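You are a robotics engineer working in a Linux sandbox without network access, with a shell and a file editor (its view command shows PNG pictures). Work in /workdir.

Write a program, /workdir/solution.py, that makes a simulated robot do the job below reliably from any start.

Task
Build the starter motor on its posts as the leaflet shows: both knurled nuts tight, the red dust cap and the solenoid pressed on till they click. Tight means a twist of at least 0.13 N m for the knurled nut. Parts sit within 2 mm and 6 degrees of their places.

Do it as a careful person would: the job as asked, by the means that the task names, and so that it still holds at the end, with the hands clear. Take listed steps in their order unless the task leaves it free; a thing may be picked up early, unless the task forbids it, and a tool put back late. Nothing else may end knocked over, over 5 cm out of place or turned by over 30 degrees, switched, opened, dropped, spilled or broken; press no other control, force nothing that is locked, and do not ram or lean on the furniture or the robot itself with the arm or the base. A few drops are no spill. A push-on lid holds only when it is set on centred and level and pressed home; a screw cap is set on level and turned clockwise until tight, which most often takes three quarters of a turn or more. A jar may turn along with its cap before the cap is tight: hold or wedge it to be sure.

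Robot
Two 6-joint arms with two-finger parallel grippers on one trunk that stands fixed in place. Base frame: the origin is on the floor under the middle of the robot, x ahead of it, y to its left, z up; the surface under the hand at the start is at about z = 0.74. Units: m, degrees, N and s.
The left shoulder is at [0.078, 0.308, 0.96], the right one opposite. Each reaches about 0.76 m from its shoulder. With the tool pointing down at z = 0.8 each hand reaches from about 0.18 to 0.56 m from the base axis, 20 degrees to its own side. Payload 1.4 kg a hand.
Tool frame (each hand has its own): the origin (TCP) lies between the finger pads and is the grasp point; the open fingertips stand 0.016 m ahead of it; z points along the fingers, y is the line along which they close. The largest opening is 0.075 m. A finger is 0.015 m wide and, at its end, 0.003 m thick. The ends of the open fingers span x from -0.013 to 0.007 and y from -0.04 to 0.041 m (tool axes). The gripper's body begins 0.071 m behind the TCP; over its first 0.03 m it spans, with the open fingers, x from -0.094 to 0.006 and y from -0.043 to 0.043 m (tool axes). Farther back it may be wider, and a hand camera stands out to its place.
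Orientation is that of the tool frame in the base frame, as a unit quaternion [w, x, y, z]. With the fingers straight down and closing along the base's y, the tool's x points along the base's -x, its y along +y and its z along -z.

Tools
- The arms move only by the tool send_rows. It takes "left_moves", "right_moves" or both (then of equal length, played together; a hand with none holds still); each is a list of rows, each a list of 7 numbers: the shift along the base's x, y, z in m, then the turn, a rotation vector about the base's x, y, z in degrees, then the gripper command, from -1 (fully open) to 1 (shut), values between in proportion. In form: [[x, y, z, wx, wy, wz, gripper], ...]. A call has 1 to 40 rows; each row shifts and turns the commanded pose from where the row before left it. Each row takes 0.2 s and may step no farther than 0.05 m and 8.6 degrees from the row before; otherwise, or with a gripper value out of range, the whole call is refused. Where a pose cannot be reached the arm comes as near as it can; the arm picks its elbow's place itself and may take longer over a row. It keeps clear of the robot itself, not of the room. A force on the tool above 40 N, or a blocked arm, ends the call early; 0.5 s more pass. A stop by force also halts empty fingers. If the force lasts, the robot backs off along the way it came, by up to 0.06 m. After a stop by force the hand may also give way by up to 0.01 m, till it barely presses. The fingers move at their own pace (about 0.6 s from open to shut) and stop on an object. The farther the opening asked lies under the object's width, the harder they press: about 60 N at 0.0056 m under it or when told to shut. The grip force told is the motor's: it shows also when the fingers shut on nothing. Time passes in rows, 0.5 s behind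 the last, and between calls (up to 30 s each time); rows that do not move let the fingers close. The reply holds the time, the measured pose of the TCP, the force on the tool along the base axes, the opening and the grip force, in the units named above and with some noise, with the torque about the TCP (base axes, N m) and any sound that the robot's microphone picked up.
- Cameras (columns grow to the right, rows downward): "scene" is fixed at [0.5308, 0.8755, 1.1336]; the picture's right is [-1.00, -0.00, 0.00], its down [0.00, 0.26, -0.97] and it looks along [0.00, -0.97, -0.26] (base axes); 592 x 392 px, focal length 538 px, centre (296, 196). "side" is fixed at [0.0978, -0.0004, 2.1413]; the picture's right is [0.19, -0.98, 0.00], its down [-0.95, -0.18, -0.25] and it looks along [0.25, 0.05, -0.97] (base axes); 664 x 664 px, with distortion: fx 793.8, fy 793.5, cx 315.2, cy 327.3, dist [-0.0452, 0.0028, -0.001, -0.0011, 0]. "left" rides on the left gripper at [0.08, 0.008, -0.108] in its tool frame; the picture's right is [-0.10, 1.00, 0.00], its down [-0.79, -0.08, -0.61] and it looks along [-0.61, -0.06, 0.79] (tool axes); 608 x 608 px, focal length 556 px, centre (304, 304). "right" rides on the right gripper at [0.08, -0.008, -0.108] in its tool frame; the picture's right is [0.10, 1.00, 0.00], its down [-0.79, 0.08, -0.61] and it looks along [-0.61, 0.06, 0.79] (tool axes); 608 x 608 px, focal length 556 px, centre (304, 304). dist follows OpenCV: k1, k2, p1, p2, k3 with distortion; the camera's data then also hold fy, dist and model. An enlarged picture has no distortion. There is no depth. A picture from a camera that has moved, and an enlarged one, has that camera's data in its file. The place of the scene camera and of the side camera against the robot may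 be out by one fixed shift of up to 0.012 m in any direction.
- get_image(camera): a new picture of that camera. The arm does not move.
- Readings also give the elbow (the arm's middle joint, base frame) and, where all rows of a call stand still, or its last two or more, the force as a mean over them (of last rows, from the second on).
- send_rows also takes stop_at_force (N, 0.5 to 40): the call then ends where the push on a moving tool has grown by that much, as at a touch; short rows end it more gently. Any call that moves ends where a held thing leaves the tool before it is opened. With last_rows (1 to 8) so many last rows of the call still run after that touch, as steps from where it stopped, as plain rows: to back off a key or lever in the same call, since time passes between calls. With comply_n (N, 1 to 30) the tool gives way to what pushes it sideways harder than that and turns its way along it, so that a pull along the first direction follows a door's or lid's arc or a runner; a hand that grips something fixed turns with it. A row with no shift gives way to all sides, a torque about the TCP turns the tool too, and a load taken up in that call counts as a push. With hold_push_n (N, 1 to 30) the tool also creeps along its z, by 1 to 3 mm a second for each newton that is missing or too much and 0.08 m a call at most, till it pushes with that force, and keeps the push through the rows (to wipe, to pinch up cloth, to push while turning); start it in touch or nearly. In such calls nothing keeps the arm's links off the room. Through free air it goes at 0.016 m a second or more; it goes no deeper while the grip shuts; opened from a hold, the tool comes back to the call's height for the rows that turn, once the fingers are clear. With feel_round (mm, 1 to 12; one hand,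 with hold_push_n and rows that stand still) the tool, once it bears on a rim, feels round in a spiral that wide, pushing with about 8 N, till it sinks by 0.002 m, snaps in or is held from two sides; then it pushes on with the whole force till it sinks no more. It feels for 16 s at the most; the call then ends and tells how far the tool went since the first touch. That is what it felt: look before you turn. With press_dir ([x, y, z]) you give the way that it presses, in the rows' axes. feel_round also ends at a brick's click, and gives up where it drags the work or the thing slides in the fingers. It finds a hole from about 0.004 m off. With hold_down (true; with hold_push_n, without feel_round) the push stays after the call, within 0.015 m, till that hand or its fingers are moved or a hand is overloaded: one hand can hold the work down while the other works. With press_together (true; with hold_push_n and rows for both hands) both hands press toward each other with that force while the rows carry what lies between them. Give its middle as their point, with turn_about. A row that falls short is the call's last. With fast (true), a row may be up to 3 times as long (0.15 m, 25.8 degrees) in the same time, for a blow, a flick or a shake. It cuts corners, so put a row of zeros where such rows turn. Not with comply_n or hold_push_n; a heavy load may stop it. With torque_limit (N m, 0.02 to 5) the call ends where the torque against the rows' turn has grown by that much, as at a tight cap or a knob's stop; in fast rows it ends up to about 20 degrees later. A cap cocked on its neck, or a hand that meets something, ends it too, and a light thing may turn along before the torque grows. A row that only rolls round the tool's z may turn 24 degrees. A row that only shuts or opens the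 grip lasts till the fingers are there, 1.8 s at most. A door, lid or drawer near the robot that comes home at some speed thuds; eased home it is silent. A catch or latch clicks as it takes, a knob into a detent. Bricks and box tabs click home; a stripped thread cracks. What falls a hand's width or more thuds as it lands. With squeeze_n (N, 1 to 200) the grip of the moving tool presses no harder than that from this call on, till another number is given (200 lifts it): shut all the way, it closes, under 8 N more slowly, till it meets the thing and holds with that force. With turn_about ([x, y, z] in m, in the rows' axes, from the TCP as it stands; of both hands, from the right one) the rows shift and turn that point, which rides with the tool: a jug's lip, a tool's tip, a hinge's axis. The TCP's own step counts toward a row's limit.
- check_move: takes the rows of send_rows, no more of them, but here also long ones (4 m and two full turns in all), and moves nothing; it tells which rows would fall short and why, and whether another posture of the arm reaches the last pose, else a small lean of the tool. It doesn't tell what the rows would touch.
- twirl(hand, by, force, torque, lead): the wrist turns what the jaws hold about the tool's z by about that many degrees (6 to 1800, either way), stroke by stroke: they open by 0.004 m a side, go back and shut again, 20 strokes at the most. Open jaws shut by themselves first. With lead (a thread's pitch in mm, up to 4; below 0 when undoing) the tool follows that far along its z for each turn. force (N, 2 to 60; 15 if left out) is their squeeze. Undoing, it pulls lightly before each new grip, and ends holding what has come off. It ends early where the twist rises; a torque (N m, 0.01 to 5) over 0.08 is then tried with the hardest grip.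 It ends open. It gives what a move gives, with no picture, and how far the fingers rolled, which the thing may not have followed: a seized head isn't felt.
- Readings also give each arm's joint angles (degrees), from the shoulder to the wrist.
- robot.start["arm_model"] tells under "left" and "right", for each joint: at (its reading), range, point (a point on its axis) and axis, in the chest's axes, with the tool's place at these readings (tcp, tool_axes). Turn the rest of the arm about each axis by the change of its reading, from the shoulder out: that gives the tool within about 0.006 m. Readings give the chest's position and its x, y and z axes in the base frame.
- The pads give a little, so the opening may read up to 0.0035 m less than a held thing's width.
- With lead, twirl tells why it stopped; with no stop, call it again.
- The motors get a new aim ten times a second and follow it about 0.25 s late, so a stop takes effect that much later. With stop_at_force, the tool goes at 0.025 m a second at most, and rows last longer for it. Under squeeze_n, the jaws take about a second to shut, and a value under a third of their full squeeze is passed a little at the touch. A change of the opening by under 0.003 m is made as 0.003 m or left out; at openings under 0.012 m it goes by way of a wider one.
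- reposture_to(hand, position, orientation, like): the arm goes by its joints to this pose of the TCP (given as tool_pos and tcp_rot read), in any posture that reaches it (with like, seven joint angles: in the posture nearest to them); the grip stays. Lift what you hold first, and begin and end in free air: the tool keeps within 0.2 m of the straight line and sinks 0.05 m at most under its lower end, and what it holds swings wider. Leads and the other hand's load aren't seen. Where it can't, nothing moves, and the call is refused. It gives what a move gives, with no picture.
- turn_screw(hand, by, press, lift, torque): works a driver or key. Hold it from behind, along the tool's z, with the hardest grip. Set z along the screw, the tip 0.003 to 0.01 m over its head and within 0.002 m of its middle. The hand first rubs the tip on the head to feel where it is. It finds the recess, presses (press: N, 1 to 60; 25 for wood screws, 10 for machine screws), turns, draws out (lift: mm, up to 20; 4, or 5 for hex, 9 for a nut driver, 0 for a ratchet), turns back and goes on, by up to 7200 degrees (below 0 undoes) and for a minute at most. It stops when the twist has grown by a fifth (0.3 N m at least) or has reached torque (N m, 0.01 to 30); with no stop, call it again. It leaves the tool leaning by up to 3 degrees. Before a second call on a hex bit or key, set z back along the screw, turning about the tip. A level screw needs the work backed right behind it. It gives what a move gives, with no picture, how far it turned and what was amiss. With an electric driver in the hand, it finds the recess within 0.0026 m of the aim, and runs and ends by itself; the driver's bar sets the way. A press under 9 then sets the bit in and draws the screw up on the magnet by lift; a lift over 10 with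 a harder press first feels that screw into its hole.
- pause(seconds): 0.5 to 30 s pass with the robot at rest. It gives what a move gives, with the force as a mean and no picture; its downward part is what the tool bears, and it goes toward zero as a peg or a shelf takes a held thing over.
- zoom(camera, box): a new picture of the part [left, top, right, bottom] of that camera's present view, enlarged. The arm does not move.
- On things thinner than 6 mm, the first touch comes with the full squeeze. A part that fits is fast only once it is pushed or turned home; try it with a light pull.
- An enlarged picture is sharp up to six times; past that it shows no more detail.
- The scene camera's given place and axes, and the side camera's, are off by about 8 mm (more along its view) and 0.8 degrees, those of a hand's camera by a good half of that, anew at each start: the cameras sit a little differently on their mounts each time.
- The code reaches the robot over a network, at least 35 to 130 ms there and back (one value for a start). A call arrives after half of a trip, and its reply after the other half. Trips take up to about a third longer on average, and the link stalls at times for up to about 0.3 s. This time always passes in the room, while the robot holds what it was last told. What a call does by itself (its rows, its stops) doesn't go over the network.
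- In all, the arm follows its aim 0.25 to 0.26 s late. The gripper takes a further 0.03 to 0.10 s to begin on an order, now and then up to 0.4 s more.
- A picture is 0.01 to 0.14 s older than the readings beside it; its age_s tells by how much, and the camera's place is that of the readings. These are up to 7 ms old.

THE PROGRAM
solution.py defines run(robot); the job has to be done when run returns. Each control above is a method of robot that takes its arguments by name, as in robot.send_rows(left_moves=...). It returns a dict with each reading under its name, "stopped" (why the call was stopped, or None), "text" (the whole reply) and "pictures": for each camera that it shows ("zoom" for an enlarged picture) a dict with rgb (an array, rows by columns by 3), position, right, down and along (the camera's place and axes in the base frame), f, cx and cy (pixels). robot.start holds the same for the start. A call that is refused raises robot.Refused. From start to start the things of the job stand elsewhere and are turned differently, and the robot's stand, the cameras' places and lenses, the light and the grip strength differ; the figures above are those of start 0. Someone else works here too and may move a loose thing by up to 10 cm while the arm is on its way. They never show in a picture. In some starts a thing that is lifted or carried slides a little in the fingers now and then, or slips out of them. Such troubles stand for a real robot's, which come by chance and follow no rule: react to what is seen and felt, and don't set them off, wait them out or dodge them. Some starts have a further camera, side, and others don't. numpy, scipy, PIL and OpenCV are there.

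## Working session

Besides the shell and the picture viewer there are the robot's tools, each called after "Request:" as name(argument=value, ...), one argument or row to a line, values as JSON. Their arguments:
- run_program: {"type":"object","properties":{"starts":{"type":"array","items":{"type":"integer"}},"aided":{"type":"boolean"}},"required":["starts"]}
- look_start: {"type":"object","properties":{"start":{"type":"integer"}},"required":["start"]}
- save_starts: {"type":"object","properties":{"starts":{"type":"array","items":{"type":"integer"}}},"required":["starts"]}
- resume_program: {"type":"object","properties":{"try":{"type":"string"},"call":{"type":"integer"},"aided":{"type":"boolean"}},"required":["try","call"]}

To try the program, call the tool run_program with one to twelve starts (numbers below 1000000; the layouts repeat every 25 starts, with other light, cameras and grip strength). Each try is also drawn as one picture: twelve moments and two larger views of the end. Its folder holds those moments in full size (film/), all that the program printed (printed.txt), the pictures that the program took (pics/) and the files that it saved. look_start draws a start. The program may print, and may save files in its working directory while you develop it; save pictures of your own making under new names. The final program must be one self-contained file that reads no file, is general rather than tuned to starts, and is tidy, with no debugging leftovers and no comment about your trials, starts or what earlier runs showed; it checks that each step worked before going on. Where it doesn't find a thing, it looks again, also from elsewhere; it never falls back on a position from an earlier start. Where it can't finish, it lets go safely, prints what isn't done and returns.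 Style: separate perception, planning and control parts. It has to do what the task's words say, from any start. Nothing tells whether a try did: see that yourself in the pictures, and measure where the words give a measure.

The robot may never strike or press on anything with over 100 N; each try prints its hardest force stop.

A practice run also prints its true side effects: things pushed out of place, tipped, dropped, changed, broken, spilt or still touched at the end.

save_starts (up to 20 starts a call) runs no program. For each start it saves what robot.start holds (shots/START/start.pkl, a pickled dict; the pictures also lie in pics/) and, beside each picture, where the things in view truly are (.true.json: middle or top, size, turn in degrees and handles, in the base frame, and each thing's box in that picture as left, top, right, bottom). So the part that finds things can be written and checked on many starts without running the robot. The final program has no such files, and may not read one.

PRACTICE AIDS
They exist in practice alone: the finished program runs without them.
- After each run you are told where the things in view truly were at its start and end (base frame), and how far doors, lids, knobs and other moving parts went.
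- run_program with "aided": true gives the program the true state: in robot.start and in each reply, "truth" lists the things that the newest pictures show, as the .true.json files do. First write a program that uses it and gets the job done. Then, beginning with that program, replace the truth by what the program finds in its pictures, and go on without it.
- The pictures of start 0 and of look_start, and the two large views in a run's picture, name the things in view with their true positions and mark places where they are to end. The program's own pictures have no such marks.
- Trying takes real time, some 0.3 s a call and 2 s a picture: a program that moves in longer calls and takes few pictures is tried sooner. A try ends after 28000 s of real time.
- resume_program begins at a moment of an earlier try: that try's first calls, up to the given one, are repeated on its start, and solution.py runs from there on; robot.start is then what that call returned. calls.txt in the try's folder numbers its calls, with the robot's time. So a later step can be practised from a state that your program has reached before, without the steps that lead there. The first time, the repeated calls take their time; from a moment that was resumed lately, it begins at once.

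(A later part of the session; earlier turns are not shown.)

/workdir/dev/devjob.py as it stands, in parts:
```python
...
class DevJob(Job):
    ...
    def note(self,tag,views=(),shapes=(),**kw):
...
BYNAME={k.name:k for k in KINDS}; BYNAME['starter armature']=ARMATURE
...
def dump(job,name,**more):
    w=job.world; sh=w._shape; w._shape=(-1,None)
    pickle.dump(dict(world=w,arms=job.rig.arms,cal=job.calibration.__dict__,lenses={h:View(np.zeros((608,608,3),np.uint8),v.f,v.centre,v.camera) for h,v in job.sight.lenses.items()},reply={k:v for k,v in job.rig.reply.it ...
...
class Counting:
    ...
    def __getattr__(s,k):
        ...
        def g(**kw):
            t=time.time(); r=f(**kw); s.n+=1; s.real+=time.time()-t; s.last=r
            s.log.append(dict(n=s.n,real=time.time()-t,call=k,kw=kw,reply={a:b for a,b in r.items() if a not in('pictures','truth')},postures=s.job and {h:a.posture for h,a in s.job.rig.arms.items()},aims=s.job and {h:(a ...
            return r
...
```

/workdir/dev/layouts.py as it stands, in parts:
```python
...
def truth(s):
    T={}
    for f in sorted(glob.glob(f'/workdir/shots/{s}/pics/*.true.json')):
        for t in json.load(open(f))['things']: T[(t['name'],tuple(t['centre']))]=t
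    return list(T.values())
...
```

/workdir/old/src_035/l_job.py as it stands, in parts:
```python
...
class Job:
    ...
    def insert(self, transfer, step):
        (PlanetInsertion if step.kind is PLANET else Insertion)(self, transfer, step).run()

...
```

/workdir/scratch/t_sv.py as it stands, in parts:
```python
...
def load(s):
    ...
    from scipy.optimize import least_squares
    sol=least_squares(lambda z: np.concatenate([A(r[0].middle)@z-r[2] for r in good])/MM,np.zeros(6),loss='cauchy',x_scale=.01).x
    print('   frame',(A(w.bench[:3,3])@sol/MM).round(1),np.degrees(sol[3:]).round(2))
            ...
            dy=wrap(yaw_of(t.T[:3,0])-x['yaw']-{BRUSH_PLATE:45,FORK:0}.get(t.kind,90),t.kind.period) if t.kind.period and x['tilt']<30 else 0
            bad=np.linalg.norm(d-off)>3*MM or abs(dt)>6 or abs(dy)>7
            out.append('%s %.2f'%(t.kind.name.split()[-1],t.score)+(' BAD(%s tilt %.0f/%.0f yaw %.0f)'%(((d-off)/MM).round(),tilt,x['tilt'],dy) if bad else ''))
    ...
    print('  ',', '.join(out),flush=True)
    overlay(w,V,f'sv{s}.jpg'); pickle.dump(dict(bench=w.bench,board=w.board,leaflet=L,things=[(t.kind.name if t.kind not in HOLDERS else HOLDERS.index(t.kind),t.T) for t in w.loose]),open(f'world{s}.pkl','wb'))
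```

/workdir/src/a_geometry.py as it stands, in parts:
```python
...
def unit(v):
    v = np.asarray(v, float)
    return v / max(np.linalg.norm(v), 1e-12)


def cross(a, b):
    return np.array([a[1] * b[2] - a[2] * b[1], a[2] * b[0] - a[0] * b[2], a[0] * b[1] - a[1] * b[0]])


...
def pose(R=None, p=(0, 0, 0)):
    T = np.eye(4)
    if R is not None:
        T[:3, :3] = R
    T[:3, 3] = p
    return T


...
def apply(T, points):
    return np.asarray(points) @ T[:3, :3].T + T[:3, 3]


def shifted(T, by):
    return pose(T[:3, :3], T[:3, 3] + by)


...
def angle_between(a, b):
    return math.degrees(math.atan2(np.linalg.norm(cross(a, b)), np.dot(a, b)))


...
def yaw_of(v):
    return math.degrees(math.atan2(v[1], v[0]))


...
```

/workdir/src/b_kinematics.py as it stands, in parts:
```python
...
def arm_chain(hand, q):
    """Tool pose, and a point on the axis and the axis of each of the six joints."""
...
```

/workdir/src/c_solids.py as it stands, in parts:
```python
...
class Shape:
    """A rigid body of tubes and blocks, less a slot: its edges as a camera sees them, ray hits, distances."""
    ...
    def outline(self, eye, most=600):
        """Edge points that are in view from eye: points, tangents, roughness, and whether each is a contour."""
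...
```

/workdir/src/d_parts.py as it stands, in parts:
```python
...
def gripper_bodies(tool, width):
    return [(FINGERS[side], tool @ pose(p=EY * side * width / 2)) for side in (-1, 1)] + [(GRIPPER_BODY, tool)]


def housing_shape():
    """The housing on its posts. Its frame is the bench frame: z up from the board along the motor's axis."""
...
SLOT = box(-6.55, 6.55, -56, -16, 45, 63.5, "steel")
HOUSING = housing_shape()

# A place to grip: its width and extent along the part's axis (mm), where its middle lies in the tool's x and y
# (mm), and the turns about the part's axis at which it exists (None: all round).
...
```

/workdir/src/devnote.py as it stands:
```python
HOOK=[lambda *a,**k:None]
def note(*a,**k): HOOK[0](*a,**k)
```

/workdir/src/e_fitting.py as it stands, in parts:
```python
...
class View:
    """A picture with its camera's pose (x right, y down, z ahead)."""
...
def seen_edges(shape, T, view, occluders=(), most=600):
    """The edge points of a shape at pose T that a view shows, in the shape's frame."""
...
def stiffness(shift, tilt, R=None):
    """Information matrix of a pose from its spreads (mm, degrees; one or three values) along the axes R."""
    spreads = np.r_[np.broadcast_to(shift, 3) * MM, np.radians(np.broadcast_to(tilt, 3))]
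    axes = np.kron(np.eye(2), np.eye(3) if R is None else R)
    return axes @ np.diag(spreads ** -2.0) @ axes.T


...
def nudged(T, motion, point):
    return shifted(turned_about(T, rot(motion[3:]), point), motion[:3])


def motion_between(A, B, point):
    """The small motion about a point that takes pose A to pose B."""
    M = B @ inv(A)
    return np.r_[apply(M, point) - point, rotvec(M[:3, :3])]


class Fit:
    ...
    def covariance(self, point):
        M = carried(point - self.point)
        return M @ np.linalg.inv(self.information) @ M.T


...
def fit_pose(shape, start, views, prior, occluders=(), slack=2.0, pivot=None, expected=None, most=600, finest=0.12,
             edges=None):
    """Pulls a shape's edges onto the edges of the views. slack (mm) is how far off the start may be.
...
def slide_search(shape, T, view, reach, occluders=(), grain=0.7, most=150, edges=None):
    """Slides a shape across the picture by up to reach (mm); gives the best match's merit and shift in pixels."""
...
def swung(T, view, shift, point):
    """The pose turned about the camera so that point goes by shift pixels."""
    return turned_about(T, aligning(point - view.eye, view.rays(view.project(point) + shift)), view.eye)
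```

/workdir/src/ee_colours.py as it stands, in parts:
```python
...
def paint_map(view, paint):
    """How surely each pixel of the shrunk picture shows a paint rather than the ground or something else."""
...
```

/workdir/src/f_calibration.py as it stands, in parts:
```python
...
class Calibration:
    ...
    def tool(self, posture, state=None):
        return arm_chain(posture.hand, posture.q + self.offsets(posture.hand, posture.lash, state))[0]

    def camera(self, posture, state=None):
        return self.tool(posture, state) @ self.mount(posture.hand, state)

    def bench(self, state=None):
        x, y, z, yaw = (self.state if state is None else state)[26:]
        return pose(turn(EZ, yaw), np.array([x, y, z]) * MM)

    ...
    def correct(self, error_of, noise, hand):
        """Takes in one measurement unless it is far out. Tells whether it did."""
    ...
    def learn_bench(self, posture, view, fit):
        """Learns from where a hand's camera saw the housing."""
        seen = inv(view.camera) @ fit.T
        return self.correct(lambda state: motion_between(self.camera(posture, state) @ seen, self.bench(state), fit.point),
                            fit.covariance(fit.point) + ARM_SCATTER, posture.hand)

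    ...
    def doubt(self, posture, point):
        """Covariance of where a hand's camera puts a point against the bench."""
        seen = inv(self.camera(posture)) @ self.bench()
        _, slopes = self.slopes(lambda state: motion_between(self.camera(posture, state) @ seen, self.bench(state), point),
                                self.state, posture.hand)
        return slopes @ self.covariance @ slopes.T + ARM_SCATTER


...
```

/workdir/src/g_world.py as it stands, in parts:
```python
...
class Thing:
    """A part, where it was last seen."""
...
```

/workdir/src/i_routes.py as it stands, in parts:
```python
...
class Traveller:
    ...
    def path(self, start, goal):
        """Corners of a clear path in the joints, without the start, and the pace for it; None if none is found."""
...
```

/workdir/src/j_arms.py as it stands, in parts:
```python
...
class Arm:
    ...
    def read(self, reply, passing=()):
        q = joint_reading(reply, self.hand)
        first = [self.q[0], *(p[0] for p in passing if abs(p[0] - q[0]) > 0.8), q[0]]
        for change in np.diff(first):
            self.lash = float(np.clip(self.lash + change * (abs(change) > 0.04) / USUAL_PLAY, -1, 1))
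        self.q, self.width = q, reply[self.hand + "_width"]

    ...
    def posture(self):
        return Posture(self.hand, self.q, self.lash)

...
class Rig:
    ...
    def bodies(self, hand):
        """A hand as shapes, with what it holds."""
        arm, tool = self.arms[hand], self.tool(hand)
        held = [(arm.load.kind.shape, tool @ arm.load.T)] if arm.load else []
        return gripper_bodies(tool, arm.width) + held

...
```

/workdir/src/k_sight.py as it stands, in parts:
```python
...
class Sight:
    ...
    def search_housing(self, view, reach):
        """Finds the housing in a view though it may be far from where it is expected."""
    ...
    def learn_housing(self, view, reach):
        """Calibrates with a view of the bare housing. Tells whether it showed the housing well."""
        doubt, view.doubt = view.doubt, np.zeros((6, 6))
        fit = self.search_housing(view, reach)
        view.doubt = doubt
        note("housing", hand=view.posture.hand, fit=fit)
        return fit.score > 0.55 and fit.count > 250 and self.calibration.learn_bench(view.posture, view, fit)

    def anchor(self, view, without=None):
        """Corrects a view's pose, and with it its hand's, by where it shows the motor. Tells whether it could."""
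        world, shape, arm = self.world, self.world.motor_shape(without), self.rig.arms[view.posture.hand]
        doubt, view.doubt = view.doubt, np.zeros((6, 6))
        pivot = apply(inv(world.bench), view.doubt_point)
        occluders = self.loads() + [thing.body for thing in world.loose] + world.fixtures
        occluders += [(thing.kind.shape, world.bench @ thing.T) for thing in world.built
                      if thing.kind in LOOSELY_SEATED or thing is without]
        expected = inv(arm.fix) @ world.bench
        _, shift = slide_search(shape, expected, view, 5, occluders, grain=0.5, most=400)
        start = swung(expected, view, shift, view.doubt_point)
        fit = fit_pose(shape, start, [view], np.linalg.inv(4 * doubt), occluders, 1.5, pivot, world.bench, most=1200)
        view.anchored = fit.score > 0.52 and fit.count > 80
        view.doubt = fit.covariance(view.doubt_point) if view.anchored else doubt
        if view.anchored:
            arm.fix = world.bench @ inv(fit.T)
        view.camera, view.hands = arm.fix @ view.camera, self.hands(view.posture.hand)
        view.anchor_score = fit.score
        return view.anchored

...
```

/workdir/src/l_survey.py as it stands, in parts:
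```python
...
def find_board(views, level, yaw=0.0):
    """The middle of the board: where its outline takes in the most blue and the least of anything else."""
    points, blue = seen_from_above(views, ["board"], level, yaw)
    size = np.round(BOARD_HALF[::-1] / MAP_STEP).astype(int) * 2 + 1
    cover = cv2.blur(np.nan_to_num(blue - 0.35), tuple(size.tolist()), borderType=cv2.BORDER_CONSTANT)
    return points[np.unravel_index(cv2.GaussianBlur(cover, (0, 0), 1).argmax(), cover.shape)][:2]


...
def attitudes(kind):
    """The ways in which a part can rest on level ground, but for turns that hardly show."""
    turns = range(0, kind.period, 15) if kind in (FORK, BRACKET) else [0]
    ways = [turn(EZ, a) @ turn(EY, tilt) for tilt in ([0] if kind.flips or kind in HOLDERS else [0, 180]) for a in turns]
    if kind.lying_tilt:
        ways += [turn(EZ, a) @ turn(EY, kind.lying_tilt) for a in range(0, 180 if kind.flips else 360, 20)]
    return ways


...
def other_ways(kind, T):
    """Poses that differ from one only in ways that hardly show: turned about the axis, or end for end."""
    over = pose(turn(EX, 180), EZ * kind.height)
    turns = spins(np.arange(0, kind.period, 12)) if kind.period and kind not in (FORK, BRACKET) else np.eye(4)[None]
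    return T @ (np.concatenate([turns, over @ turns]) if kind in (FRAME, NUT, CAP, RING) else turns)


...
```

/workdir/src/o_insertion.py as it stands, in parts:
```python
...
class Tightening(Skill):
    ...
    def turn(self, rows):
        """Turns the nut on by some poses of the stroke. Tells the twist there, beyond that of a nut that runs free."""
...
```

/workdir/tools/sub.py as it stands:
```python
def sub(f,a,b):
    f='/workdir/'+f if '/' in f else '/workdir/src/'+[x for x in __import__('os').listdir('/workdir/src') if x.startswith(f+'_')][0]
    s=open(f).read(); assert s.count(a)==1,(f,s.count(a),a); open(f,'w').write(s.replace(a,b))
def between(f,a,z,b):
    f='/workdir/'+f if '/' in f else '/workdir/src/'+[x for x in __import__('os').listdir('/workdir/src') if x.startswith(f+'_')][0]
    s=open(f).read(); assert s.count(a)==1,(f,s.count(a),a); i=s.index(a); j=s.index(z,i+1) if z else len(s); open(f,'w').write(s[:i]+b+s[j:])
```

```bash
cd /workdir; cat src/f_calibration.py src/b_kinematics.py
```

```text
from ee_colours import *
from b_kinematics import *

Posture = namedtuple("Posture", "hand q lash")
USUAL_PLAY = 0.13
ARM_SCATTER = np.diag([(0.55 * MM) ** 2] * 3 + [math.radians(0.14) ** 2] * 3)


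def camera_pose(picture):
    axes = np.column_stack([picture["right"], picture["down"], picture["along"]])
    return pose(Rotation.from_matrix(axes).as_matrix(), picture["position"])


def view_of(picture, camera=None):
    return View(picture["rgb"], picture["f"], (picture["cx"], picture["cy"]),
                camera_pose(picture) if camera is None else camera)


class Calibration:
    """Where the hands, their cameras and the bench truly are, learnt from pictures by a Kalman filter.

    For each hand the state holds the joints' offsets (degrees), the play of the first joint (degrees) and the error
    of the camera's mount (mm, degrees); then come the bench's position (mm) and turn (degrees)."""

    def __init__(self, start):
        self.given_mounts = {hand: inv(arm_chain(hand, joint_reading(start, hand))[0])
                             @ camera_pose(start["pictures"][hand]) for hand in HANDS}
        self.state = np.r_[np.zeros(26), 400, 0, 740 + BOARD_THICKNESS / MM, 0]
        spreads = 2 * [1.0, 0.7, 1.0, 1.7, 1.7, 1.7, 0.05, 3, 3, 4.5, 0.3, 0.3, 0.3] + [200, 200, 2, 10]
        self.covariance = np.diag(np.square(spreads, dtype=float))

    def of_hand(self, hand, state=None):
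        return (self.state if state is None else state)[13 * HANDS.index(hand):][:13]

    def offsets(self, hand, lash=0.0, state=None):
        mine = self.of_hand(hand, state)
        return mine[:6] - np.eye(6)[0] * lash * (USUAL_PLAY + mine[6])

    def mount(self, hand, state=None):
        mine = self.of_hand(hand, state)
        return self.given_mounts[hand] @ pose(rot(np.radians(mine[10:])), mine[7:10] * MM)

    def tool(self, posture, state=None):
        return arm_chain(posture.hand, posture.q + self.offsets(posture.hand, posture.lash, state))[0]

    def camera(self, posture, state=None):
        return self.tool(posture, state) @ self.mount(posture.hand, state)

    def bench(self, state=None):
        x, y, z, yaw = (self.state if state is None else state)[26:]
        return pose(turn(EZ, yaw), np.array([x, y, z]) * MM)

    def guess_bench(self, T):
        self.state[[26, 27, 29]] = *T[:2, 3] / MM, yaw_of(T[:3, 0])

    def slopes(self, error_of, state, hand):
        error, slopes = error_of(state), np.zeros((6, len(state)))
        for k in [*range(13 * HANDS.index(hand), 13 * HANDS.index(hand) + 13), 26, 27, 28, 29]:
            slopes[:, k] = (error_of(state + 0.01 * np.eye(len(state))[k]) - error) / 0.01
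        return error, slopes

    def correct(self, error_of, noise, hand):
        """Takes in one measurement unless it is far out. Tells whether it did."""
        state = self.state
        for _ in range(2):
            error, slopes = self.slopes(error_of, state, hand)
            error = error + slopes @ (self.state - state)
            weight = np.linalg.inv(slopes @ self.covariance @ slopes.T + noise)
            gain = self.covariance @ slopes.T @ weight
            state = self.state - gain @ error
        if error @ weight @ error > 60:
            return False
        self.state, self.covariance = state, self.covariance - gain @ slopes @ self.covariance
        return True

    def learn_bench(self, posture, view, fit):
        """Learns from where a hand's camera saw the housing."""
        seen = inv(view.camera) @ fit.T
        return self.correct(lambda state: motion_between(self.camera(posture, state) @ seen, self.bench(state), fit.point),
                            fit.covariance(fit.point) + ARM_SCATTER, posture.hand)

    def learn_mount(self, hand, camera, fit):
        """Learns from where a camera, taken to sit at a pose in the tool frame, saw its own fingers."""
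        seen = inv(camera) @ fit.T
        return self.correct(lambda state: motion_between(self.mount(hand, state) @ seen, np.eye(4), fit.point),
                            fit.covariance(fit.point), hand)

    def doubt(self, posture, point):
        """Covariance of where a hand's camera puts a point against the bench."""
        seen = inv(self.camera(posture)) @ self.bench()
        _, slopes = self.slopes(lambda state: motion_between(self.camera(posture, state) @ seen, self.bench(state), point),
                                self.state, posture.hand)
        return slopes @ self.covariance @ slopes.T + ARM_SCATTER


def finger_pair(width):
    """The ends of both fingers as one shape in the tool frame."""
    return Shape([solid.placed(pose(p=EY * side * width / 2)) for side in (-1, 1) for solid in FINGERS[side].solids[:4]])


def fit_fingers(view, width, reach):
    """Finds a hand's own fingers in a view whose camera pose is given in the tool frame."""
    shape = finger_pair(width)
    points, tangents, rough, contour = seen_edges(shape, np.eye(4), view, most=2000)
    keep = contour & (points[:, 2] > -45 * MM)
    edges = [e[keep] for e in (points, tangents, rough, contour)]
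    starts = []
    for nearer in np.linspace(-reach, reach, 7) * MM:
        T = pose(p=unit(view.eye) * nearer)
        merit, shift = slide_search(shape, T, view, reach, edges=edges, grain=0.4)
        starts.append((merit, slid(T, view, shift, T[:3, 3])))
    start = max(starts, key=lambda s: s[0])[1]
    return fit_pose(shape, start, [view], stiffness(12, 0.4), slack=1.5, pivot=view.eye, expected=np.eye(4), edges=edges)
from a_geometry import *

HANDS = ("left", "right")
SIDE = {"left": 1.0, "right": -1.0}
SHOULDER = np.array([0.06, 0.3, 0.96])
SHOULDER_OUT, UPPER_ARM, FOREARM, FOREARM_BEND, WRIST_LINK = 0.02, 0.264, 0.25224, 13.76, 0.074
WRIST_IN_TOOL = np.array([-0.044, 0.0, -0.1663])
JOINT_LOW = np.array([-148.0, -88.0, 2.0, -88.0, 2.0, -118.0])
JOINT_HIGH = np.array([173.0, 118.0, 175.0, 88.0, 178.0, 118.0])


def arm_chain(hand, q):
    """Tool pose, and a point on the axis and the axis of each of the six joints."""
    side = SIDE[hand]
    out = heading(-side * q[0])
    normal = cross(EZ, out)

    def leaning(degrees):
        return out * math.sin(math.radians(degrees)) + EZ * math.cos(math.radians(degrees))

    base = SHOULDER * [1, side, 1]
    shoulder = base + SHOULDER_OUT * out
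    elbow = shoulder + UPPER_ARM * leaning(q[1])
    wrist = elbow + FOREARM * leaning(q[1] + q[2] - FOREARM_BEND)
    link = leaning(q[1] + q[2] + q[3])
    hinge = wrist + WRIST_LINK * link
    hinge_axis = side * cross(link, normal)
    R = turn(hinge_axis, q[4] - 90) @ np.column_stack([cross(normal, link), normal, link])
    roll_axis = -side * R[:, 2]
    R = turn(roll_axis, q[5]) @ R
    points = np.array([base, shoulder, elbow, wrist, hinge, hinge])
    axes = np.array([-side * EZ, normal, normal, normal, hinge_axis, roll_axis])
    return pose(R, hinge - R @ WRIST_IN_TOOL), points, axes


def solve_joints(hand, poses):
    """Joint angles for tool poses (n, 4, 4), and by how many degrees each stays inside the joints' ranges."""
    poses = np.asarray(poses).reshape(-1, 4, 4)
    side = SIDE[hand]
    x, z = poses[:, :3, 0], poses[:, :3, 2]
    hinge = poses[:, :3, 3] + poses[:, :3, :3] @ WRIST_IN_TOOL - SHOULDER * [1, side, 1]
    yaw = np.arctan2(hinge[:, 1], hinge[:, 0])
    c, s, zero = np.cos(yaw), np.sin(yaw), np.zeros(len(yaw))
    out, normal = np.stack([c, s, zero], 1), np.stack([-s, c, zero], 1)
    pitch = np.arctan2((z * out).sum(1), z[:, 2]) % (2 * np.pi)
    swing = np.arcsin(np.clip((z * normal).sum(1), -1, 1))
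    x0 = out * np.cos(pitch)[:, None] - EZ * np.sin(pitch)[:, None]
    roll = np.arctan2((np.cross(x0, x) * z).sum(1), (x0 * x).sum(1))
    r = np.hypot(hinge[:, 0], hinge[:, 1]) - SHOULDER_OUT - WRIST_LINK * np.sin(pitch)
    h = hinge[:, 2] - WRIST_LINK * np.cos(pitch)
    reach = np.hypot(r, h)
    bend = np.arccos(np.clip((reach ** 2 - UPPER_ARM ** 2 - FOREARM ** 2) / (2 * UPPER_ARM * FOREARM), -1, 1))
    lift = np.arctan2(r, h) - np.arctan2(FOREARM * np.sin(bend), UPPER_ARM + FOREARM * np.cos(bend))
    q = np.degrees(np.stack([-side * yaw, lift, bend, pitch - lift - bend, side * swing, -side * roll], 1))
    q += [0, 0, FOREARM_BEND, -FOREARM_BEND, 90, 0]
    margin = np.minimum(q - JOINT_LOW, JOINT_HIGH - q).min(1)
    return q, np.minimum(margin, (UPPER_ARM + FOREARM - reach) / MM)


def jacobian(hand, q, point):
    """Shift of a point that rides with the tool, and the tool's turn (radians), for a degree of each joint."""
    _, points, axes = arm_chain(hand, q)
    return np.vstack([np.cross(axes, point - points).T, axes.T]) * math.pi / 180


def tool_reading(reply, hand):
    w, x, y, z = reply[hand + "_tcp_rot"]
    return pose(Rotation.from_quat([x, y, z, w]).as_matrix(), reply[hand + "_tool_pos"])


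def joint_reading(reply, hand):
    """The joint angles of a reply, refined with its reading of the tool's pose."""
    q, read = np.delete(np.array(reply[hand + "_joint angles"], float), 2), tool_reading(reply, hand)
    tool = arm_chain(hand, q)[0]
    weights = np.repeat([1 / (0.1 * MM), 1 / 1e-3], 3)
    miss = np.r_[read[:3, 3] - tool[:3, 3], rotvec(read[:3, :3] @ tool[:3, :3].T)] * weights
    rates = jacobian(hand, q, tool[:3, 3]) * weights[:, None]
    return q + np.linalg.solve(rates.T @ rates + np.eye(6) / 0.04 ** 2, rates.T @ miss)
```

View /workdir/scratch/sv1.jpg

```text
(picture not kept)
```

```bash
cd /workdir; python3 - <<'E'
import sys; sys.path.insert(0,'tools')
from sub import *
sub('f','''then come the bench's position (mm) and turn (degrees)."""''','''then come the bench's position (mm) and turn (degrees), and the place of the
    board's middle in the bench frame (mm)."""''')
sub('f','''740 + BOARD_THICKNESS / MM, 0]''','''740 + BOARD_THICKNESS / MM, 0, 0, 0]''')
sub('f','''[200, 200, 2, 10]''','''[200, 200, 2, 10, 50, 50]''')
sub('f','''(self.state if state is None else state)[26:]''','''(self.state if state is None else state)[26:30]''')
sub('f','''    def guess_bench(self, T):
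        self.state[[26, 27, 29]] = *T[:2, 3] / MM, yaw_of(T[:3, 0])
''','''    def board(self, state=None):
        return self.bench(state) @ pose(p=np.r_[(self.state if state is None else state)[30:], 0] * MM)

    def guess_bench(self, T):
        self.state[[26, 27, 29]] = *T[:2, 3] / MM, yaw_of(T[:3, 0])

    def guess_board(self, middle):
        self.state[30:] = apply(inv(self.bench()), [*middle, 0])[:2] / MM
''')
sub('f','''13), 26, 27, 28, 29]:''','''13), *range(26, len(state))]:''')
between('f','    def learn_bench','    def learn_mount','''    def learn_from(self, landmark, view, fit):
        """Learns from where a hand's camera saw the housing or the board. landmark gives its pose for a state."""
        seen = inv(view.camera) @ fit.T
        return self.correct(lambda state: motion_between(self.camera(view.posture, state) @ seen, landmark(state), fit.point),
                            fit.covariance(fit.point) + ARM_SCATTER, view.posture.hand)

''')
sub('k','self.calibration.learn_bench(view.posture, view, fit)','self.calibration.learn_from(self.calibration.bench, view, fit)')
sub('k','''    def anchor(self, view''','''    def learn_board(self, view):
        """Calibrates with the edges of the board that a view shows: first those of its colour, then all."""
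        board, occluders = self.calibration.board(), self.world.bodies()
        points = apply(board, seen_edges(BOARD_TOP, board, view, occluders)[0])
        if len(points) < 25:
            return False
        pivot = apply(inv(board), points.mean(0))
        blue = cv2.resize(paint_map(view, "board") // 2 + 60, tuple(view.size.tolist()))
        coloured, plain = (View(rgb, view.f, view.centre, view.camera) for rgb in (np.dstack([blue] * 3), view.rgb))
        coloured.hands = plain.hands = view.hands
        fit = fit_pose(BOARD_TOP, board, [coloured], stiffness(10, 1.5), occluders, 9, pivot, finest=2)
        fit = fit_pose(BOARD_TOP, fit.T, [plain], stiffness(30, 6), occluders, 1.5, pivot)
        note("board", hand=view.posture.hand, fit=fit, moved=motion_between(board, fit.T, fit.point))
        return fit.score > 0.6 and self.calibration.learn_from(self.calibration.board, view, fit)

    def place_view(self, view):
        """Gives a view the pose that the calibration now makes of its posture."""
        view.camera = self.calibration.camera(view.posture)
        view.doubt_point = view.eye + view.camera[:3, 2] * 0.3
        view.doubt = self.calibration.doubt(view.posture, view.doubt_point)
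        view.hands = gripper_bodies(self.calibration.tool(view.posture), FULL_OPENING)

    def anchor(self, view''')
sub('d','''HOUSING = housing_shape()
''','''HOUSING = housing_shape()
BOARD_TOP = Shape([box(-150, 150, -275, 275, -0.2, 0, "board")])
''')
E
cd scratch; cat > t_cal.py <<'E'
from t_sv import *
def recal(job,V,verbose=False):
    c=job.calibration; w=job.world
    if len(c.state)==30:
        c.state=np.r_[c.state,0,0]; C=np.eye(32)*2500; C[:30,:30]=c.covariance; c.covariance=C
    c.guess_board(find_board(V,w.board_top,yaw_of(w.bench[:3,0])))
    devnote.HOOK[0]=(lambda tag,**k: print('   ',tag,k['hand'],k['fit'].scores,k['fit'].counts,np.r_[k['moved'][:3]/MM,np.degrees(k['moved'][3:])] if 'moved' in k else '')) if verbose else lambda *a,**k:0
    for i,v in enumerate(V):
        job.sight.place_view(v); a=None
        if i>=6 and len(seen_edges(HOUSING,c.bench(),v)[0])>300:
            a=job.sight.learn_housing(v,10); job.sight.place_view(v)
        w.bench=c.bench(); b=job.sight.learn_board(v)
        if verbose: print(i,a,b,c.state[26:])
    for v in V: job.sight.place_view(v)
    w.bench=c.bench(); w.board=c.board()[:2,3]
if __name__=='__main__':
    for s in sys.argv[1:]:
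        job,V=load(int(s)); print(job.calibration.state); t=time.time(); recal(job,V,True); print(job.calibration.state,time.time()-t); print(np.sqrt(job.calibration.covariance.diagonal()))
        print([(t['name'],t['centre']) for t in truth(int(s)) if 'board' in t['name'] or 'hous' in t['name']])
E
python3 t_cal.py 1
```

```text
[  1.351   0.643   0.126   0.683   1.952  -1.416   0.025  -4.598  -1.402  -4.945   0.017  -0.244  -0.006   0.134   0.506   0.509   2.137   1.911  -1.977   0.002  -1.939
  -1.521  -0.783  -0.025   0.128  -0.117 420.195  -0.163 751.31   -0.786]
    board left [0.838] [63.] [ 0.633  2.224 -1.567  0.122  0.06   0.101]
0 None True [420.228  -0.199 751.312  -0.798  20.56  -11.495]
    board left [0.912] [106.] [ 3.971 -3.746 -1.412 -0.068 -0.15  -0.175]
1 None True [420.844  -0.655 751.276  -1.086  23.958 -14.183]
    board left [0.811] [93.] [ 1.343 -2.14  -0.407 -0.063 -0.035  0.226]
2 None True [421.082  -0.769 751.021  -1.256  24.334 -14.454]
    board right [0.787] [62.] [-0.991 -1.765 -3.038 -0.125  0.142 -0.141]
3 None True [422.024  -0.133 750.729  -0.927  23.809 -15.083]
    board right [0.879] [104.] [ 1.004  0.532 -0.919  0.11  -0.216  0.204]
4 None True [422.026  -0.043 750.742  -0.887  24.197 -15.008]
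    board right [0.81] [94.] [ 0.784  1.284  0.482  0.223  0.027 -0.128]
5 None True [422.222  -0.08  750.415  -0.73   24.298 -14.835]
    housing right [0.738] [931.] 
    board right [0.931] [160.] [ 0.077  0.925 -0.987  0.06   0.082  0.245]
6 True True [421.14   -1.395 750.775  -0.983  24.247 -14.833]
    housing right [0.756] [1643.] 
    board right [0.875] [123.] [ 0.417 -1.318 -2.816 -0.097  0.206  0.19 ]
7 True True [420.946  -1.684 750.705  -1.028  24.329 -14.668]
    board right [0.881] [76.] [ 0.799 -1.059 -1.255 -0.077 -0.113 -0.021]
8 None True [420.627  -2.095 750.723  -1.08   24.381 -14.733]
    board right [0.936] [89.] [ 0.701 -0.376  0.26  -0.177  0.04   0.035]
9 None True [420.529  -2.347 750.662  -1.05   24.434 -14.904]
    board right [0.924] [187.] [ 0.314 -1.905 -4.035 -0.386  0.712  0.27 ]
10 None True [420.345  -2.773 750.227  -1.022  24.311 -15.111]
    housing right [0.707] [1425.] 
    board right [0.895] [270.] [-1.66  -0.944 -2.221  0.078  0.789  0.21 ]
11 True True [421.014  -2.41  747.979  -1.025  24.25  -15.103]
    housing left [0.735] [666.] 
    board left [0.894] [184.] [ 0.341  4.251 -2.237 -0.06  -0.316 -0.524]
12 True True [423.306  -4.144 748.701  -1.496  24.037 -15.007]
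    housing left [0.793] [1054.] 
    board left [0.895] [82.] [-1.06   2.051 -0.586 -0.181  0.199 -0.438]
13 True True [421.424  -1.277 748.865  -1.084  23.886 -15.32 ]
    board left [0.796] [37.] [ 0.12   3.208  1.05   0.11   0.04  -0.267]
14 None True [420.956  -0.92  748.728  -1.014  23.887 -15.14 ]
    board left [0.999] [30.] [ 0.614  6.487  1.246  0.37  -0.106 -0.357]
15 None True [419.367   0.808 748.526  -0.741  23.876 -14.855]
    board left [1.] [55.] [-0.882  2.972 -0.078  0.122  0.089 -0.423]
16 None True [419.055   0.974 748.559  -0.715  23.874 -14.576]
    board left [0.988] [92.] [ 0.727  1.91  -2.823 -0.116  0.64  -0.38 ]
17 None True [419.196   0.669 748.303  -0.772  23.892 -14.367]
[  0.924   0.467   0.672   0.193   1.244  -1.755   0.08   -4.559  -1.497  -5.281  -0.016  -0.271   0.009  -0.105   0.599   0.556   2.183   1.214  -2.299   0.063  -1.033
  -1.824  -0.864  -0.19   -0.216  -0.107 419.196   0.669 748.303  -0.772  23.892 -14.367] 4.308395147323608
[0.079 0.13  0.315 0.302 0.062 0.134 0.022 0.271 0.153 0.185 0.056 0.089 0.078 0.085 0.126 0.327 0.304 0.055 0.136 0.02  0.256 0.14  0.18  0.052 0.085 0.077 0.42  0.686
 1.274 0.09  0.258 0.345]
[]
```

```bash
cd /workdir; python3 - <<'E'
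import sys; sys.path.insert(0,'tools')
from sub import *
sub('l','''    turns = range(0, kind.period, 15) if kind in (FORK, BRACKET) else [0]''','''    turns = range(0, kind.period, 15) if kind in (FORK, BRACKET, BRUSH_PLATE) else [0]''')
sub('l','''range(0, 180 if kind.flips else 360, 20)]''','''range(0, 180 if kind.flips else 360, 10 if kind.height > 50 * MM else 20)]''')
sub('l','''kind.period and kind not in (FORK, BRACKET) else''','''kind in (CARRIER, FRAME, SOLENOID) else''')
E
cd scratch; python3 - <<'E'
s=open('t_sv.py').read()
s=s.replace("""sol=least_squares(lambda z: np.concatenate([A(r[0].middle)@z-r[2] for r in good])/MM,np.zeros(6),loss='cauchy',x_scale=.01).x""","""sol=least_squares(lambda z: np.concatenate([A(r[0].middle)@z-r[2] for r in good])/MM,np.zeros(6),loss='soft_l1',x_scale=.01).x""")
s=s.replace("bad=np.linalg.norm(d-off)>3*MM","bad=np.linalg.norm(d-off)>8*MM")
open('t_sv.py','w').write(s)
E
(OMP_NUM_THREADS=1 python3 t_sv.py 0 1 2 3 4 5 > a.txt 2>&1 &  OMP_NUM_THREADS=1 python3 t_sv.py 6 7 9 10 14 15 > b.txt 2>&1; wait); cat a.txt b.txt
```

```text
START 0 bench-board [-20.474  15.307] leaflet [260.009  54.4  ] yaw -5.1 edge -256 missing [] 3+51 s
   frame [-0.4  8.1 -0.1] [ 0.88 -0.03  0.  ]
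   cap 0.84 t6, solenoid 0.83 t90, armature 0.77, gear 0.72 BAD([-1.  2.  0.] tilt 180/0 yaw 0), plate 0.71, frame 0.44, plate 0.86, drive 0.83, bracket 0.60, holder 0.89[114. -62.], holder 0.70[101. 136.], plunger 0.49, fork 0.45, carrier 0.33 BAD([ 42. 139. -16.] tilt 86/0 yaw 38), nut 0.88, gear 0.82, spring 0.76, gear 0.66, gear 0.65, nut 0.63
START 1 bench-board [-21.626  15.898] leaflet [266.423  27.564] yaw -5.7 edge -224 missing [] 2+50 s
   frame [-6.  -5.4 -0.9] [-0.75  0.04 -0.03]
   solenoid 0.82 t90, plate 0.80, gear 0.77, cap 0.75 t0, frame 0.63 BAD([ 0.  0. -5.] tilt 168/14 yaw -35), armature 0.63, drive 0.88, bracket 0.79, plate 0.61, holder 0.88[104. 137.], holder 0.86[111. -66.], plunger 0.51, fork 0.49, carrier 0.32, nut 0.92, gear 0.79, spring 0.79, gear 0.78, nut 0.65, gear 0.64
START 2 bench-board [-19.863  20.729] leaflet [256.028  -9.294] yaw 0.5 edge -232 missing ['planet gear', 'solenoid plunger'] 3+55 s
   frame [10.1 -5.9 -0.8] [-0.54 -0.06 -0.12]
   cap 0.87 t9, plate 0.76, solenoid 0.74 t90, gear 0.69 BAD([-1.  3. -4.] tilt 164/15 yaw 0), armature 0.53, frame 0.45 BAD([ 3.  0. -6.] tilt 7/15 yaw 117), bracket 0.71, plate 0.63, drive 0.51 BAD([-5. -9. -0.] tilt 90/90 yaw 0), holder 0.85[104. 139.], fork 0.75, holder 0.48[113. -60.], carrier 0.47, gear 0.67, spring 0.65, nut 0.64, gear 0.60 BAD([-69. 229.   6.] tilt 82/0 yaw 0), nut 0.56
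START 3 bench-board [-22.097  17.081] leaflet [250.185  29.421] yaw -6.3 edge -227 missing ['planet carrier'] 3+60 s
   frame [ 4.8 -5.  -0.4] [-0.48 -0.03 -0.01]
   cap 0.79 t41, frame 0.79 BAD([ 3.  3. -5.] tilt 167/13 yaw -105), plate 0.78, gear 0.78 BAD([-1.  3.  0.] tilt 180/0 yaw 0), solenoid 0.77 t90, armature 0.73, plate 0.81, drive 0.80, bracket 0.75, holder 0.90[102. 136.], holder 0.78[110. -65.], fork 0.68, plunger 0.33 BAD([-111.  318.   13.] tilt 175/0 yaw 0), gear 0.89 BAD([1. 1. 1.] tilt 7/0 yaw 0), gear 0.86, spring 0.84, gear 0.80, nut 0.73, nut 0.72
START 4 bench-board [-19.635  14.624] leaflet [256.083 -51.496] yaw -4.3 edge -222 missing ['armature', 'holder'] 3+48 s
   frame [-11.7   2.9   0.4] [ 0.32  0.05 -0.01]
   cap 0.90 t180, plate 0.80, frame 0.74 BAD([-2.  4. -4.] tilt 180/0 yaw 14), gear 0.72, solenoid 0.64 t90, drive 0.83, bracket 0.64, plate 0.47, holder 0.90[115. -66.], carrier 0.61, plunger 0.46 BAD([ 0. -0. -0.] tilt 155/0 yaw 0), fork 0.36 BAD([454. -26.  -0.] tilt 180/0 yaw -157), gear 0.92, nut 0.75, nut 0.72, gear 0.68, gear 0.62, spring 0.60
START 5 bench-board [-22.022  15.925] leaflet [258.264  18.077] yaw -2.2 edge -228 missing [] 2+49 s
   frame [ 8.5 -0.  -0.2] [ 0.31 -0.09 -0.05]
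   solenoid 0.84 t90, frame 0.81, cap 0.80 t0, plate 0.78, armature 0.68, gear 0.66 BAD([-0.  0. -2.] tilt 173/0 yaw 0), drive 0.87, plate 0.63, bracket 0.60, holder 0.92[102. 136.], holder 0.89[112. -64.], fork 0.78, carrier 0.67, plunger 0.53, nut 0.97, nut 0.89, gear 0.79, gear 0.65 BAD([-332.  224.   -7.] tilt 90/0 yaw 0), gear 0.60, spring 0.47
START 6 bench-board [-19.377  17.968] leaflet [251.046  -1.713] yaw -2.8 edge -227 missing ['ring gear', 'solenoid plunger'] 3+48 s
   frame [ 1.7 10.2  0. ] [ 1.52 -0.32 -0.1 ]
   cap 0.79 t7, armature 0.76, solenoid 0.72 t90, frame 0.53 BAD([-3.  3. -3.] tilt 172/13 yaw -1), plate 0.40 BAD([-2. -2.  1.] tilt 180/0 yaw -45), plate 0.84, drive 0.82, bracket 0.75, holder 0.90[101. 141.], holder 0.66[116. -58.], fork 0.60, carrier 0.53 BAD([-237.  550.    2.] tilt 89/76 yaw 0), nut 0.68, gear 0.64, spring 0.64, gear 0.63, nut 0.52, gear 0.37 BAD([-172.   94.   -7.] tilt 82/0 yaw 0)
START 7 bench-board [-20.962  14.991] leaflet [262.569  31.269] yaw 0.3 edge -222 missing [] 3+54 s
   frame [4.2 7.8 0.4] [1.24 0.   0.02]
   armature 0.80, plate 0.78, frame 0.72, gear 0.70 BAD([-2. -1. -1.] tilt 165/17 yaw 0), cap 0.66 t6, solenoid 0.37 t84, plate 0.90, drive 0.85, bracket 0.78, holder 0.89[101. 138.], holder 0.87[114. -63.], fork 0.75, carrier 0.73, plunger 0.49, nut 0.93, nut 0.84, gear 0.83, gear 0.80, spring 0.76, gear 0.58
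START 9 bench-board [-21.992  16.574] leaflet [271.894  40.861] yaw 5.6 edge -226 missing [] 2+52 s
   frame [-5.3  2.1  0.6] [0.46 0.01 0.04]
   solenoid 0.83 t90, frame 0.82, plate 0.81, cap 0.81 t6, armature 0.78, gear 0.69 BAD([-1.  2.  1.] tilt 158/21 yaw 0), plate 0.76, bracket 0.75, drive 0.63, holder 0.92[100. 138.], holder 0.87[112. -62.], fork 0.72, plunger 0.66, carrier 0.33 BAD([ 80. 101. -22.] tilt 86/0 yaw -45), nut 0.97, gear 0.89, spring 0.80, nut 0.75, gear 0.69, gear 0.67
START 10 bench-board [-19.848  16.646] leaflet [271.79   22.675] yaw 3.7 edge -231 missing ['shift fork', 'knurled nut'] 3+44 s
   frame [-8.6 -1.2 -0.3] [-0.61  0.01  0.05]
   cap 0.85 t0, solenoid 0.79 t107, plate 0.77, armature 0.77, gear 0.75 BAD([-1.  2. -0.] tilt 180/0 yaw 0), frame 0.38 BAD([ 5. 11.  0.] tilt 90/90 yaw 0), plate 0.83, bracket 0.73, drive 0.72, holder 0.85[113. -66.], holder 0.72[104. 135.], plunger 0.47, carrier 0.40 BAD([291. 373. -32.] tilt 76/0 yaw 35), gear 0.87, gear 0.82 BAD([-401.  483.    4.] tilt 90/0 yaw 0), spring 0.82, nut 0.76, gear 0.50
START 14 bench-board [-19.857  19.882] leaflet [225.183   0.35 ] yaw 0.5 edge -225 missing [] 2+52 s
   frame [ 3.9  0.3 -0.3] [ 0.34 -0.12 -0.11]
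   cap 0.87 t6, plate 0.80, frame 0.77 BAD([ 2.  0. -4.] tilt 180/0 yaw 55), solenoid 0.74 t105, armature 0.67, gear 0.45, drive 0.83, plate 0.68, bracket 0.58, holder 0.89[103. 141.], holder 0.70[114. -60.], fork 0.68, carrier 0.52, plunger 0.34 BAD([ 21. 296.   1.] tilt 173/0 yaw 0), gear 0.70 BAD([-3. -4.  1.] tilt 8/0 yaw 0), spring 0.66, gear 0.54, nut 0.51 BAD([-0. -1.  0.] tilt 180/0 yaw 0), nut 0.41 BAD([-0. -5.  0.] tilt 0/180 yaw 0), gear 0.37
START 15 bench-board [-20.033  15.057] leaflet [272.077  -3.741] yaw 1.2 edge -228 missing [] 3+47 s
   frame [ 2.6  9.2 -1. ] [1.03 0.07 0.42]
   plate 0.81, cap 0.79 t0, armature 0.78, solenoid 0.76 t90, gear 0.67 BAD([-0.  1. -0.] tilt 180/0 yaw 0), frame 0.65, drive 0.89, plate 0.65, bracket 0.64, holder 0.90[102. 137.], holder 0.89[114. -63.], plunger 0.45, fork 0.39 BAD([  78. -150.    3.] tilt 180/0 yaw -23), carrier 0.38 BAD([ 79. 448. -18.] tilt 76/0 yaw 1), nut 0.89, gear 0.78, nut 0.75, gear 0.68, gear 0.48 BAD([-31.  64.   1.] tilt 90/90 yaw 0), spring 0.48 BAD([158.  -6.  10.] tilt 74/0 yaw 0)
```

```bash
cd /workdir/scratch; cat > t_ba1.py <<'E'
"""collect single-view measurements of parts (with truth), housing and board"""
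from t_cal import *
for s in map(int,sys.argv[1:]):
    job,V=load(s); w=job.world; c=job.calibration; W=pickle.load(open(f'world{s}.pkl','rb')); tr=truth(s)
    things=[Thing(BYNAME[n] if isinstance(n,str) else HOLDERS[n],T) for n,T in W['things']]; obs=[]
    w.loose=things; w.fixtures=[(LEAFLET,W['leaflet'])]
    for t in things:
        m=[x for x in tr if BYNAME.get(x['name']) is t.kind and np.linalg.norm(x['centre']-t.middle)<.016 and x['tilt']<1]
        if not m or angle_between(t.T[:3,2],EZ)>6 or t.kind in (FORK,FRAME): continue
        for i,v in enumerate(V):
            occ=w.bodies(without=t); n=len(seen_edges(t.kind.shape,t.T,v,occ)[0]); v0=View(v.rgb,v.f,v.centre,v.camera); v0.store=v.store
            if n<30 or n<.8*len(t.kind.shape.outline(apply(inv(t.T),v.eye))[0]): continue
            _,sh=slide_search(t.kind.shape,t.T,v,7,occ,grain=1.0); T=swung(t.T,v,sh,t.middle)
            f=fit_pose(t.kind.shape,T,[v],stiffness(3,1),occ,1.5)
            if f.score>.68: obs.append(('part',i,t.kind.name,np.array(m[0]['centre']),apply(inv(v.camera)@f.seen_at[0],t.kind.shape.middle)))
    def learn(landmark,view,fit):
        C=fit.covariance(fit.point); M=np.kron(np.eye(2),view.camera[:3,:3].T)
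        obs.append((landmark.__name__,V.index(view),inv(view.camera)@fit.T,apply(inv(view.camera),fit.point),M@C@M.T)); return orig(landmark,view,fit)
    orig=c.learn_from; c.learn_from=learn; x0=c.state.copy(); C0=c.covariance.copy()
    devnote.HOOK[0]=lambda *a,**k:0
    c.state=np.r_[c.state,0,0]; C=np.eye(32)*2500; C[:30,:30]=c.covariance; c.covariance=C
    for v in V[:6]:
        f=job.sight.search_housing(v,10); Cc=f.covariance(f.point); M=np.kron(np.eye(2),v.camera[:3,:3].T)
        d=v.doubt; v.doubt=np.zeros((6,6)); f=job.sight.search_housing(v,10); v.doubt=d
        obs.append(('bench',V.index(v),inv(v.camera)@f.T,apply(inv(v.camera),f.point),M@f.covariance(f.point)@M.T))
    recal(job,V)
    pickle.dump(dict(obs=obs,postures=[v.posture for v in V],x0=x0,C0=C0,x1=c.state,mounts=c.given_mounts),open(f'ba{s}.pkl','wb')); print(s,len(obs),flush=True)
E
(OMP_NUM_THREADS=1 python3 t_ba1.py 0 1 2 3 4 5 > a.txt 2>&1 &  OMP_NUM_THREADS=1 python3 t_ba1.py 6 7 9 10 14 15 > b.txt 2>&1; wait); cat a.txt b.txt
cat > t_ba2.py <<'E'
from t_sv import *
from scipy.optimize import least_squares
def gravity(hand,q):
    T,P,A=arm_chain(hand,q); ms=[(1.0,(P[1]+P[2])/2,1),(0.8,(P[2]+P[3])/2,2),(0.4,P[4],3),(0.6,apply(T,[-.04,0,-.12]),5)]
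    return np.array([sum(m*9.81*cross(p-P[j],-EZ)@A[j] for m,p,k in ms if k>=j) for j in range(6)])
def solve(s,extra,show=False):
    D=pickle.load(open(f'ba{s}.pkl','rb')); names=[n for n in extra]; sizes={'sag':(3,.15),'scale':(6,.01),'lash':(0,0),'base':(6,2.),'f':(1,.01),'links':(2,2.),'size':(2,3.)}
    n=sum(sizes[k][0] for k in names)*2; G=[gravity(p.hand,p.q) for p in D['postures']]
    def unpack(x,h):
        o={}; i=32+(n//2)*HANDS.index(h)
        for k in names: o[k]=x[i:i+sizes[k][0]]*sizes[k][1]; i+=sizes[k][0]
        return o
    def cams(x):
        out=[]
        for p,g in zip(D['postures'],G):
            m=x[13*HANDS.index(p.hand):][:13]; e=unpack(x,p.hand); q=p.q+m[:6]-np.eye(6)[0]*p.lash*(USUAL_PLAY+m[6])
            if 'sag' in e: q[1:4]+=e['sag']*(g[1:4]-[3,2.5,.3])*[1,1,4]
            if 'scale' in e: q+=e['scale']*(p.q-[0,10,90,60,90,0])
            T,P,A=arm_chain(p.hand,q)
            if 'links' in e: T=shifted(T,(unit(P[2]-P[1])*e['links'][0]+unit(P[3]-P[2])*e['links'][1])*MM)
            if 'base' in e: T=nudged(T,np.r_[e['base'][:3]*MM,np.radians(e['base'][3:]*.15)],P[0])
            out.append((T@D['mounts'][p.hand]@pose(rot(np.radians(m[10:])),m[7:10]*MM),e.get('f',[0])[0]))
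        return out
    def res(x,parts=False):
        C=cams(x); B=pose(turn(EZ,x[29]),x[26:29]*MM); out=[]; tags=[]
        for o in D['obs']:
            cam,df=C[o[1]]
            if o[0]=='part':
                p=apply(inv(cam),o[3]); r=(p[:2]/p[2]*(1+df)-o[4][:2]/o[4][2])*p[2]; out.append(r/(1.0*MM))
            else:
                L=B if o[0]=='bench' else B@pose(p=np.r_[x[30:32],0]*MM); seen=shifted(o[2],EZ*o[3][2]*df); pt=o[3]+EZ*o[3][2]*df
                e=motion_between(seen,inv(cam)@L,pt); out.append(np.linalg.solve(np.linalg.cholesky(o[4]+ARM_SCATTER),e))
            tags.append(o[0])
        if parts: return out,tags
        pri=[x[32:]]
        for k in (0,13): pri+=[x[k:k+6]/2,[x[k+6]/.05],(x[k+7:k+10]-D['x0'][k+7:k+10])/(np.array([.5,.5,.5]) if 'f' not in names else np.array([1.5,.5,1.5])),x[k+10:k+13]/.3]
        return np.concatenate(out+pri)
    r=least_squares(res,np.r_[D['x1'],np.zeros(n)],loss='soft_l1',f_scale=2,max_nfev=12); out,tags=res(r.x,True)
    print(s,names,'cost %.0f'%r.cost,{t:round(float(np.sqrt(np.mean(np.concatenate([o for o,u in zip(out,tags) if u==t])**2))),2) for t in ('part','bench','board')},'bench',r.x[26:].round(1)[:6],*[str({k:v.round(3) for k,v in unpack(r.x,h).items()}).replace('array','') for h in HANDS],flush=True)
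    return r
if __name__=='__main__':
  for s in map(int,sys.argv[1:]):
    for extra in ([],['sag'],['scale'],['base'],['f'],['links']): solve(s,extra)
E
OMP_NUM_THREADS=1 python3 t_ba2.py 1 > a.txt & OMP_NUM_THREADS=1 python3 t_ba2.py 6 > b.txt; wait; cat a.txt b.txt
```

```text
0 78
1 78
2 64
3 56
4 64
5 73
6 67
7 68
9 70
10 62
14 65
15 67
1 [] cost 451 {'part': 2.45, 'bench': 2.21, 'board': 2.06} bench [425.8   5.9 752.   -0.2  24.3 -15.3] {} {}
1 ['sag'] cost 411 {'part': 2.34, 'bench': 2.07, 'board': 1.96} bench [425.3   6.1 752.4  -0.2  24.5 -15.7] {'sag': ([0.062, 0.002, 0.254])} {'sag': ([-0.093,  0.007,  0.052])}
1 ['scale'] cost 271 {'part': 1.54, 'bench': 1.82, 'board': 1.53} bench [426.1   5.7 751.8  -0.2  24.5 -15.3] {'scale': ([-0.011, -0.001, -0.003, -0.01 , -0.001,  0.005])} {'scale': ([-0.016, -0.014, -0.   , -0.011,  0.012, -0.01 ])}
1 ['base'] cost 80 {'part': 0.56, 'bench': 0.64, 'board': 0.64} bench [426.9   5.  751.9  -0.   24.9 -14.9] {'base': ([ 4.036, -2.876,  0.686,  0.651, -8.562, -0.011])} {'base': ([10.5  ,  2.537,  2.204, -1.352, -5.468,  0.053])}
1 ['f'] cost 431 {'part': 2.41, 'bench': 2.25, 'board': 2.04} bench [425.7   6.1 752.   -0.2  24.6 -15.3] {'f': ([0.003])} {'f': ([0.005])}
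1 ['links'] cost 431 {'part': 2.37, 'bench': 2.16, 'board': 2.01} bench [425.7   6.2 751.9  -0.2  24.4 -15.9] {'links': ([-3.131, -0.445])} {'links': ([0.913, 4.634])}
6 [] cost 255 {'part': 1.31, 'bench': 1.76, 'board': 1.42} bench [428.1 105.4 751.4   0.   23.8 -14.1] {} {}
6 ['sag'] cost 175 {'part': 1.04, 'bench': 1.46, 'board': 1.27} bench [427.9 105.1 751.2   0.   23.6 -13.9] {'sag': ([0.012, 0.069, 0.196])} {'sag': ([ 0.218,  0.018, -0.052])}
6 ['scale'] cost 142 {'part': 0.8, 'bench': 1.33, 'board': 1.11} bench [427.9 105.1 751.4   0.   23.6 -14.6] {'scale': ([-0.003, -0.005, -0.004, -0.009, -0.005,  0.003])} {'scale': ([ 0.01 ,  0.029,  0.003,  0.009,  0.006, -0.002])}
6 ['base'] cost 82 {'part': 0.55, 'bench': 0.73, 'board': 0.67} bench [427.  105.2 751.9  -0.   24.9 -15.1] {'base': ([ 1.492,  0.78 , -0.309,  2.351, -4.656,  0.049])} {'base': ([-11.691,  -3.807,   1.04 ,  -2.86 ,  -5.455,  -0.126])}
6 ['f'] cost 209 {'part': 1.22, 'bench': 1.73, 'board': 1.42} bench [427.8 105.5 752.    0.   23.4 -14.5] {'f': ([-0.009])} {'f': ([-0.016])}
6 ['links'] cost 195 {'part': 0.99, 'bench': 1.42, 'board': 1.38} bench [427.9 105.2 751.3   0.   24.  -13.7] {'links': ([-1.058,  1.206])} {'links': ([-4.303, -6.976])}
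```

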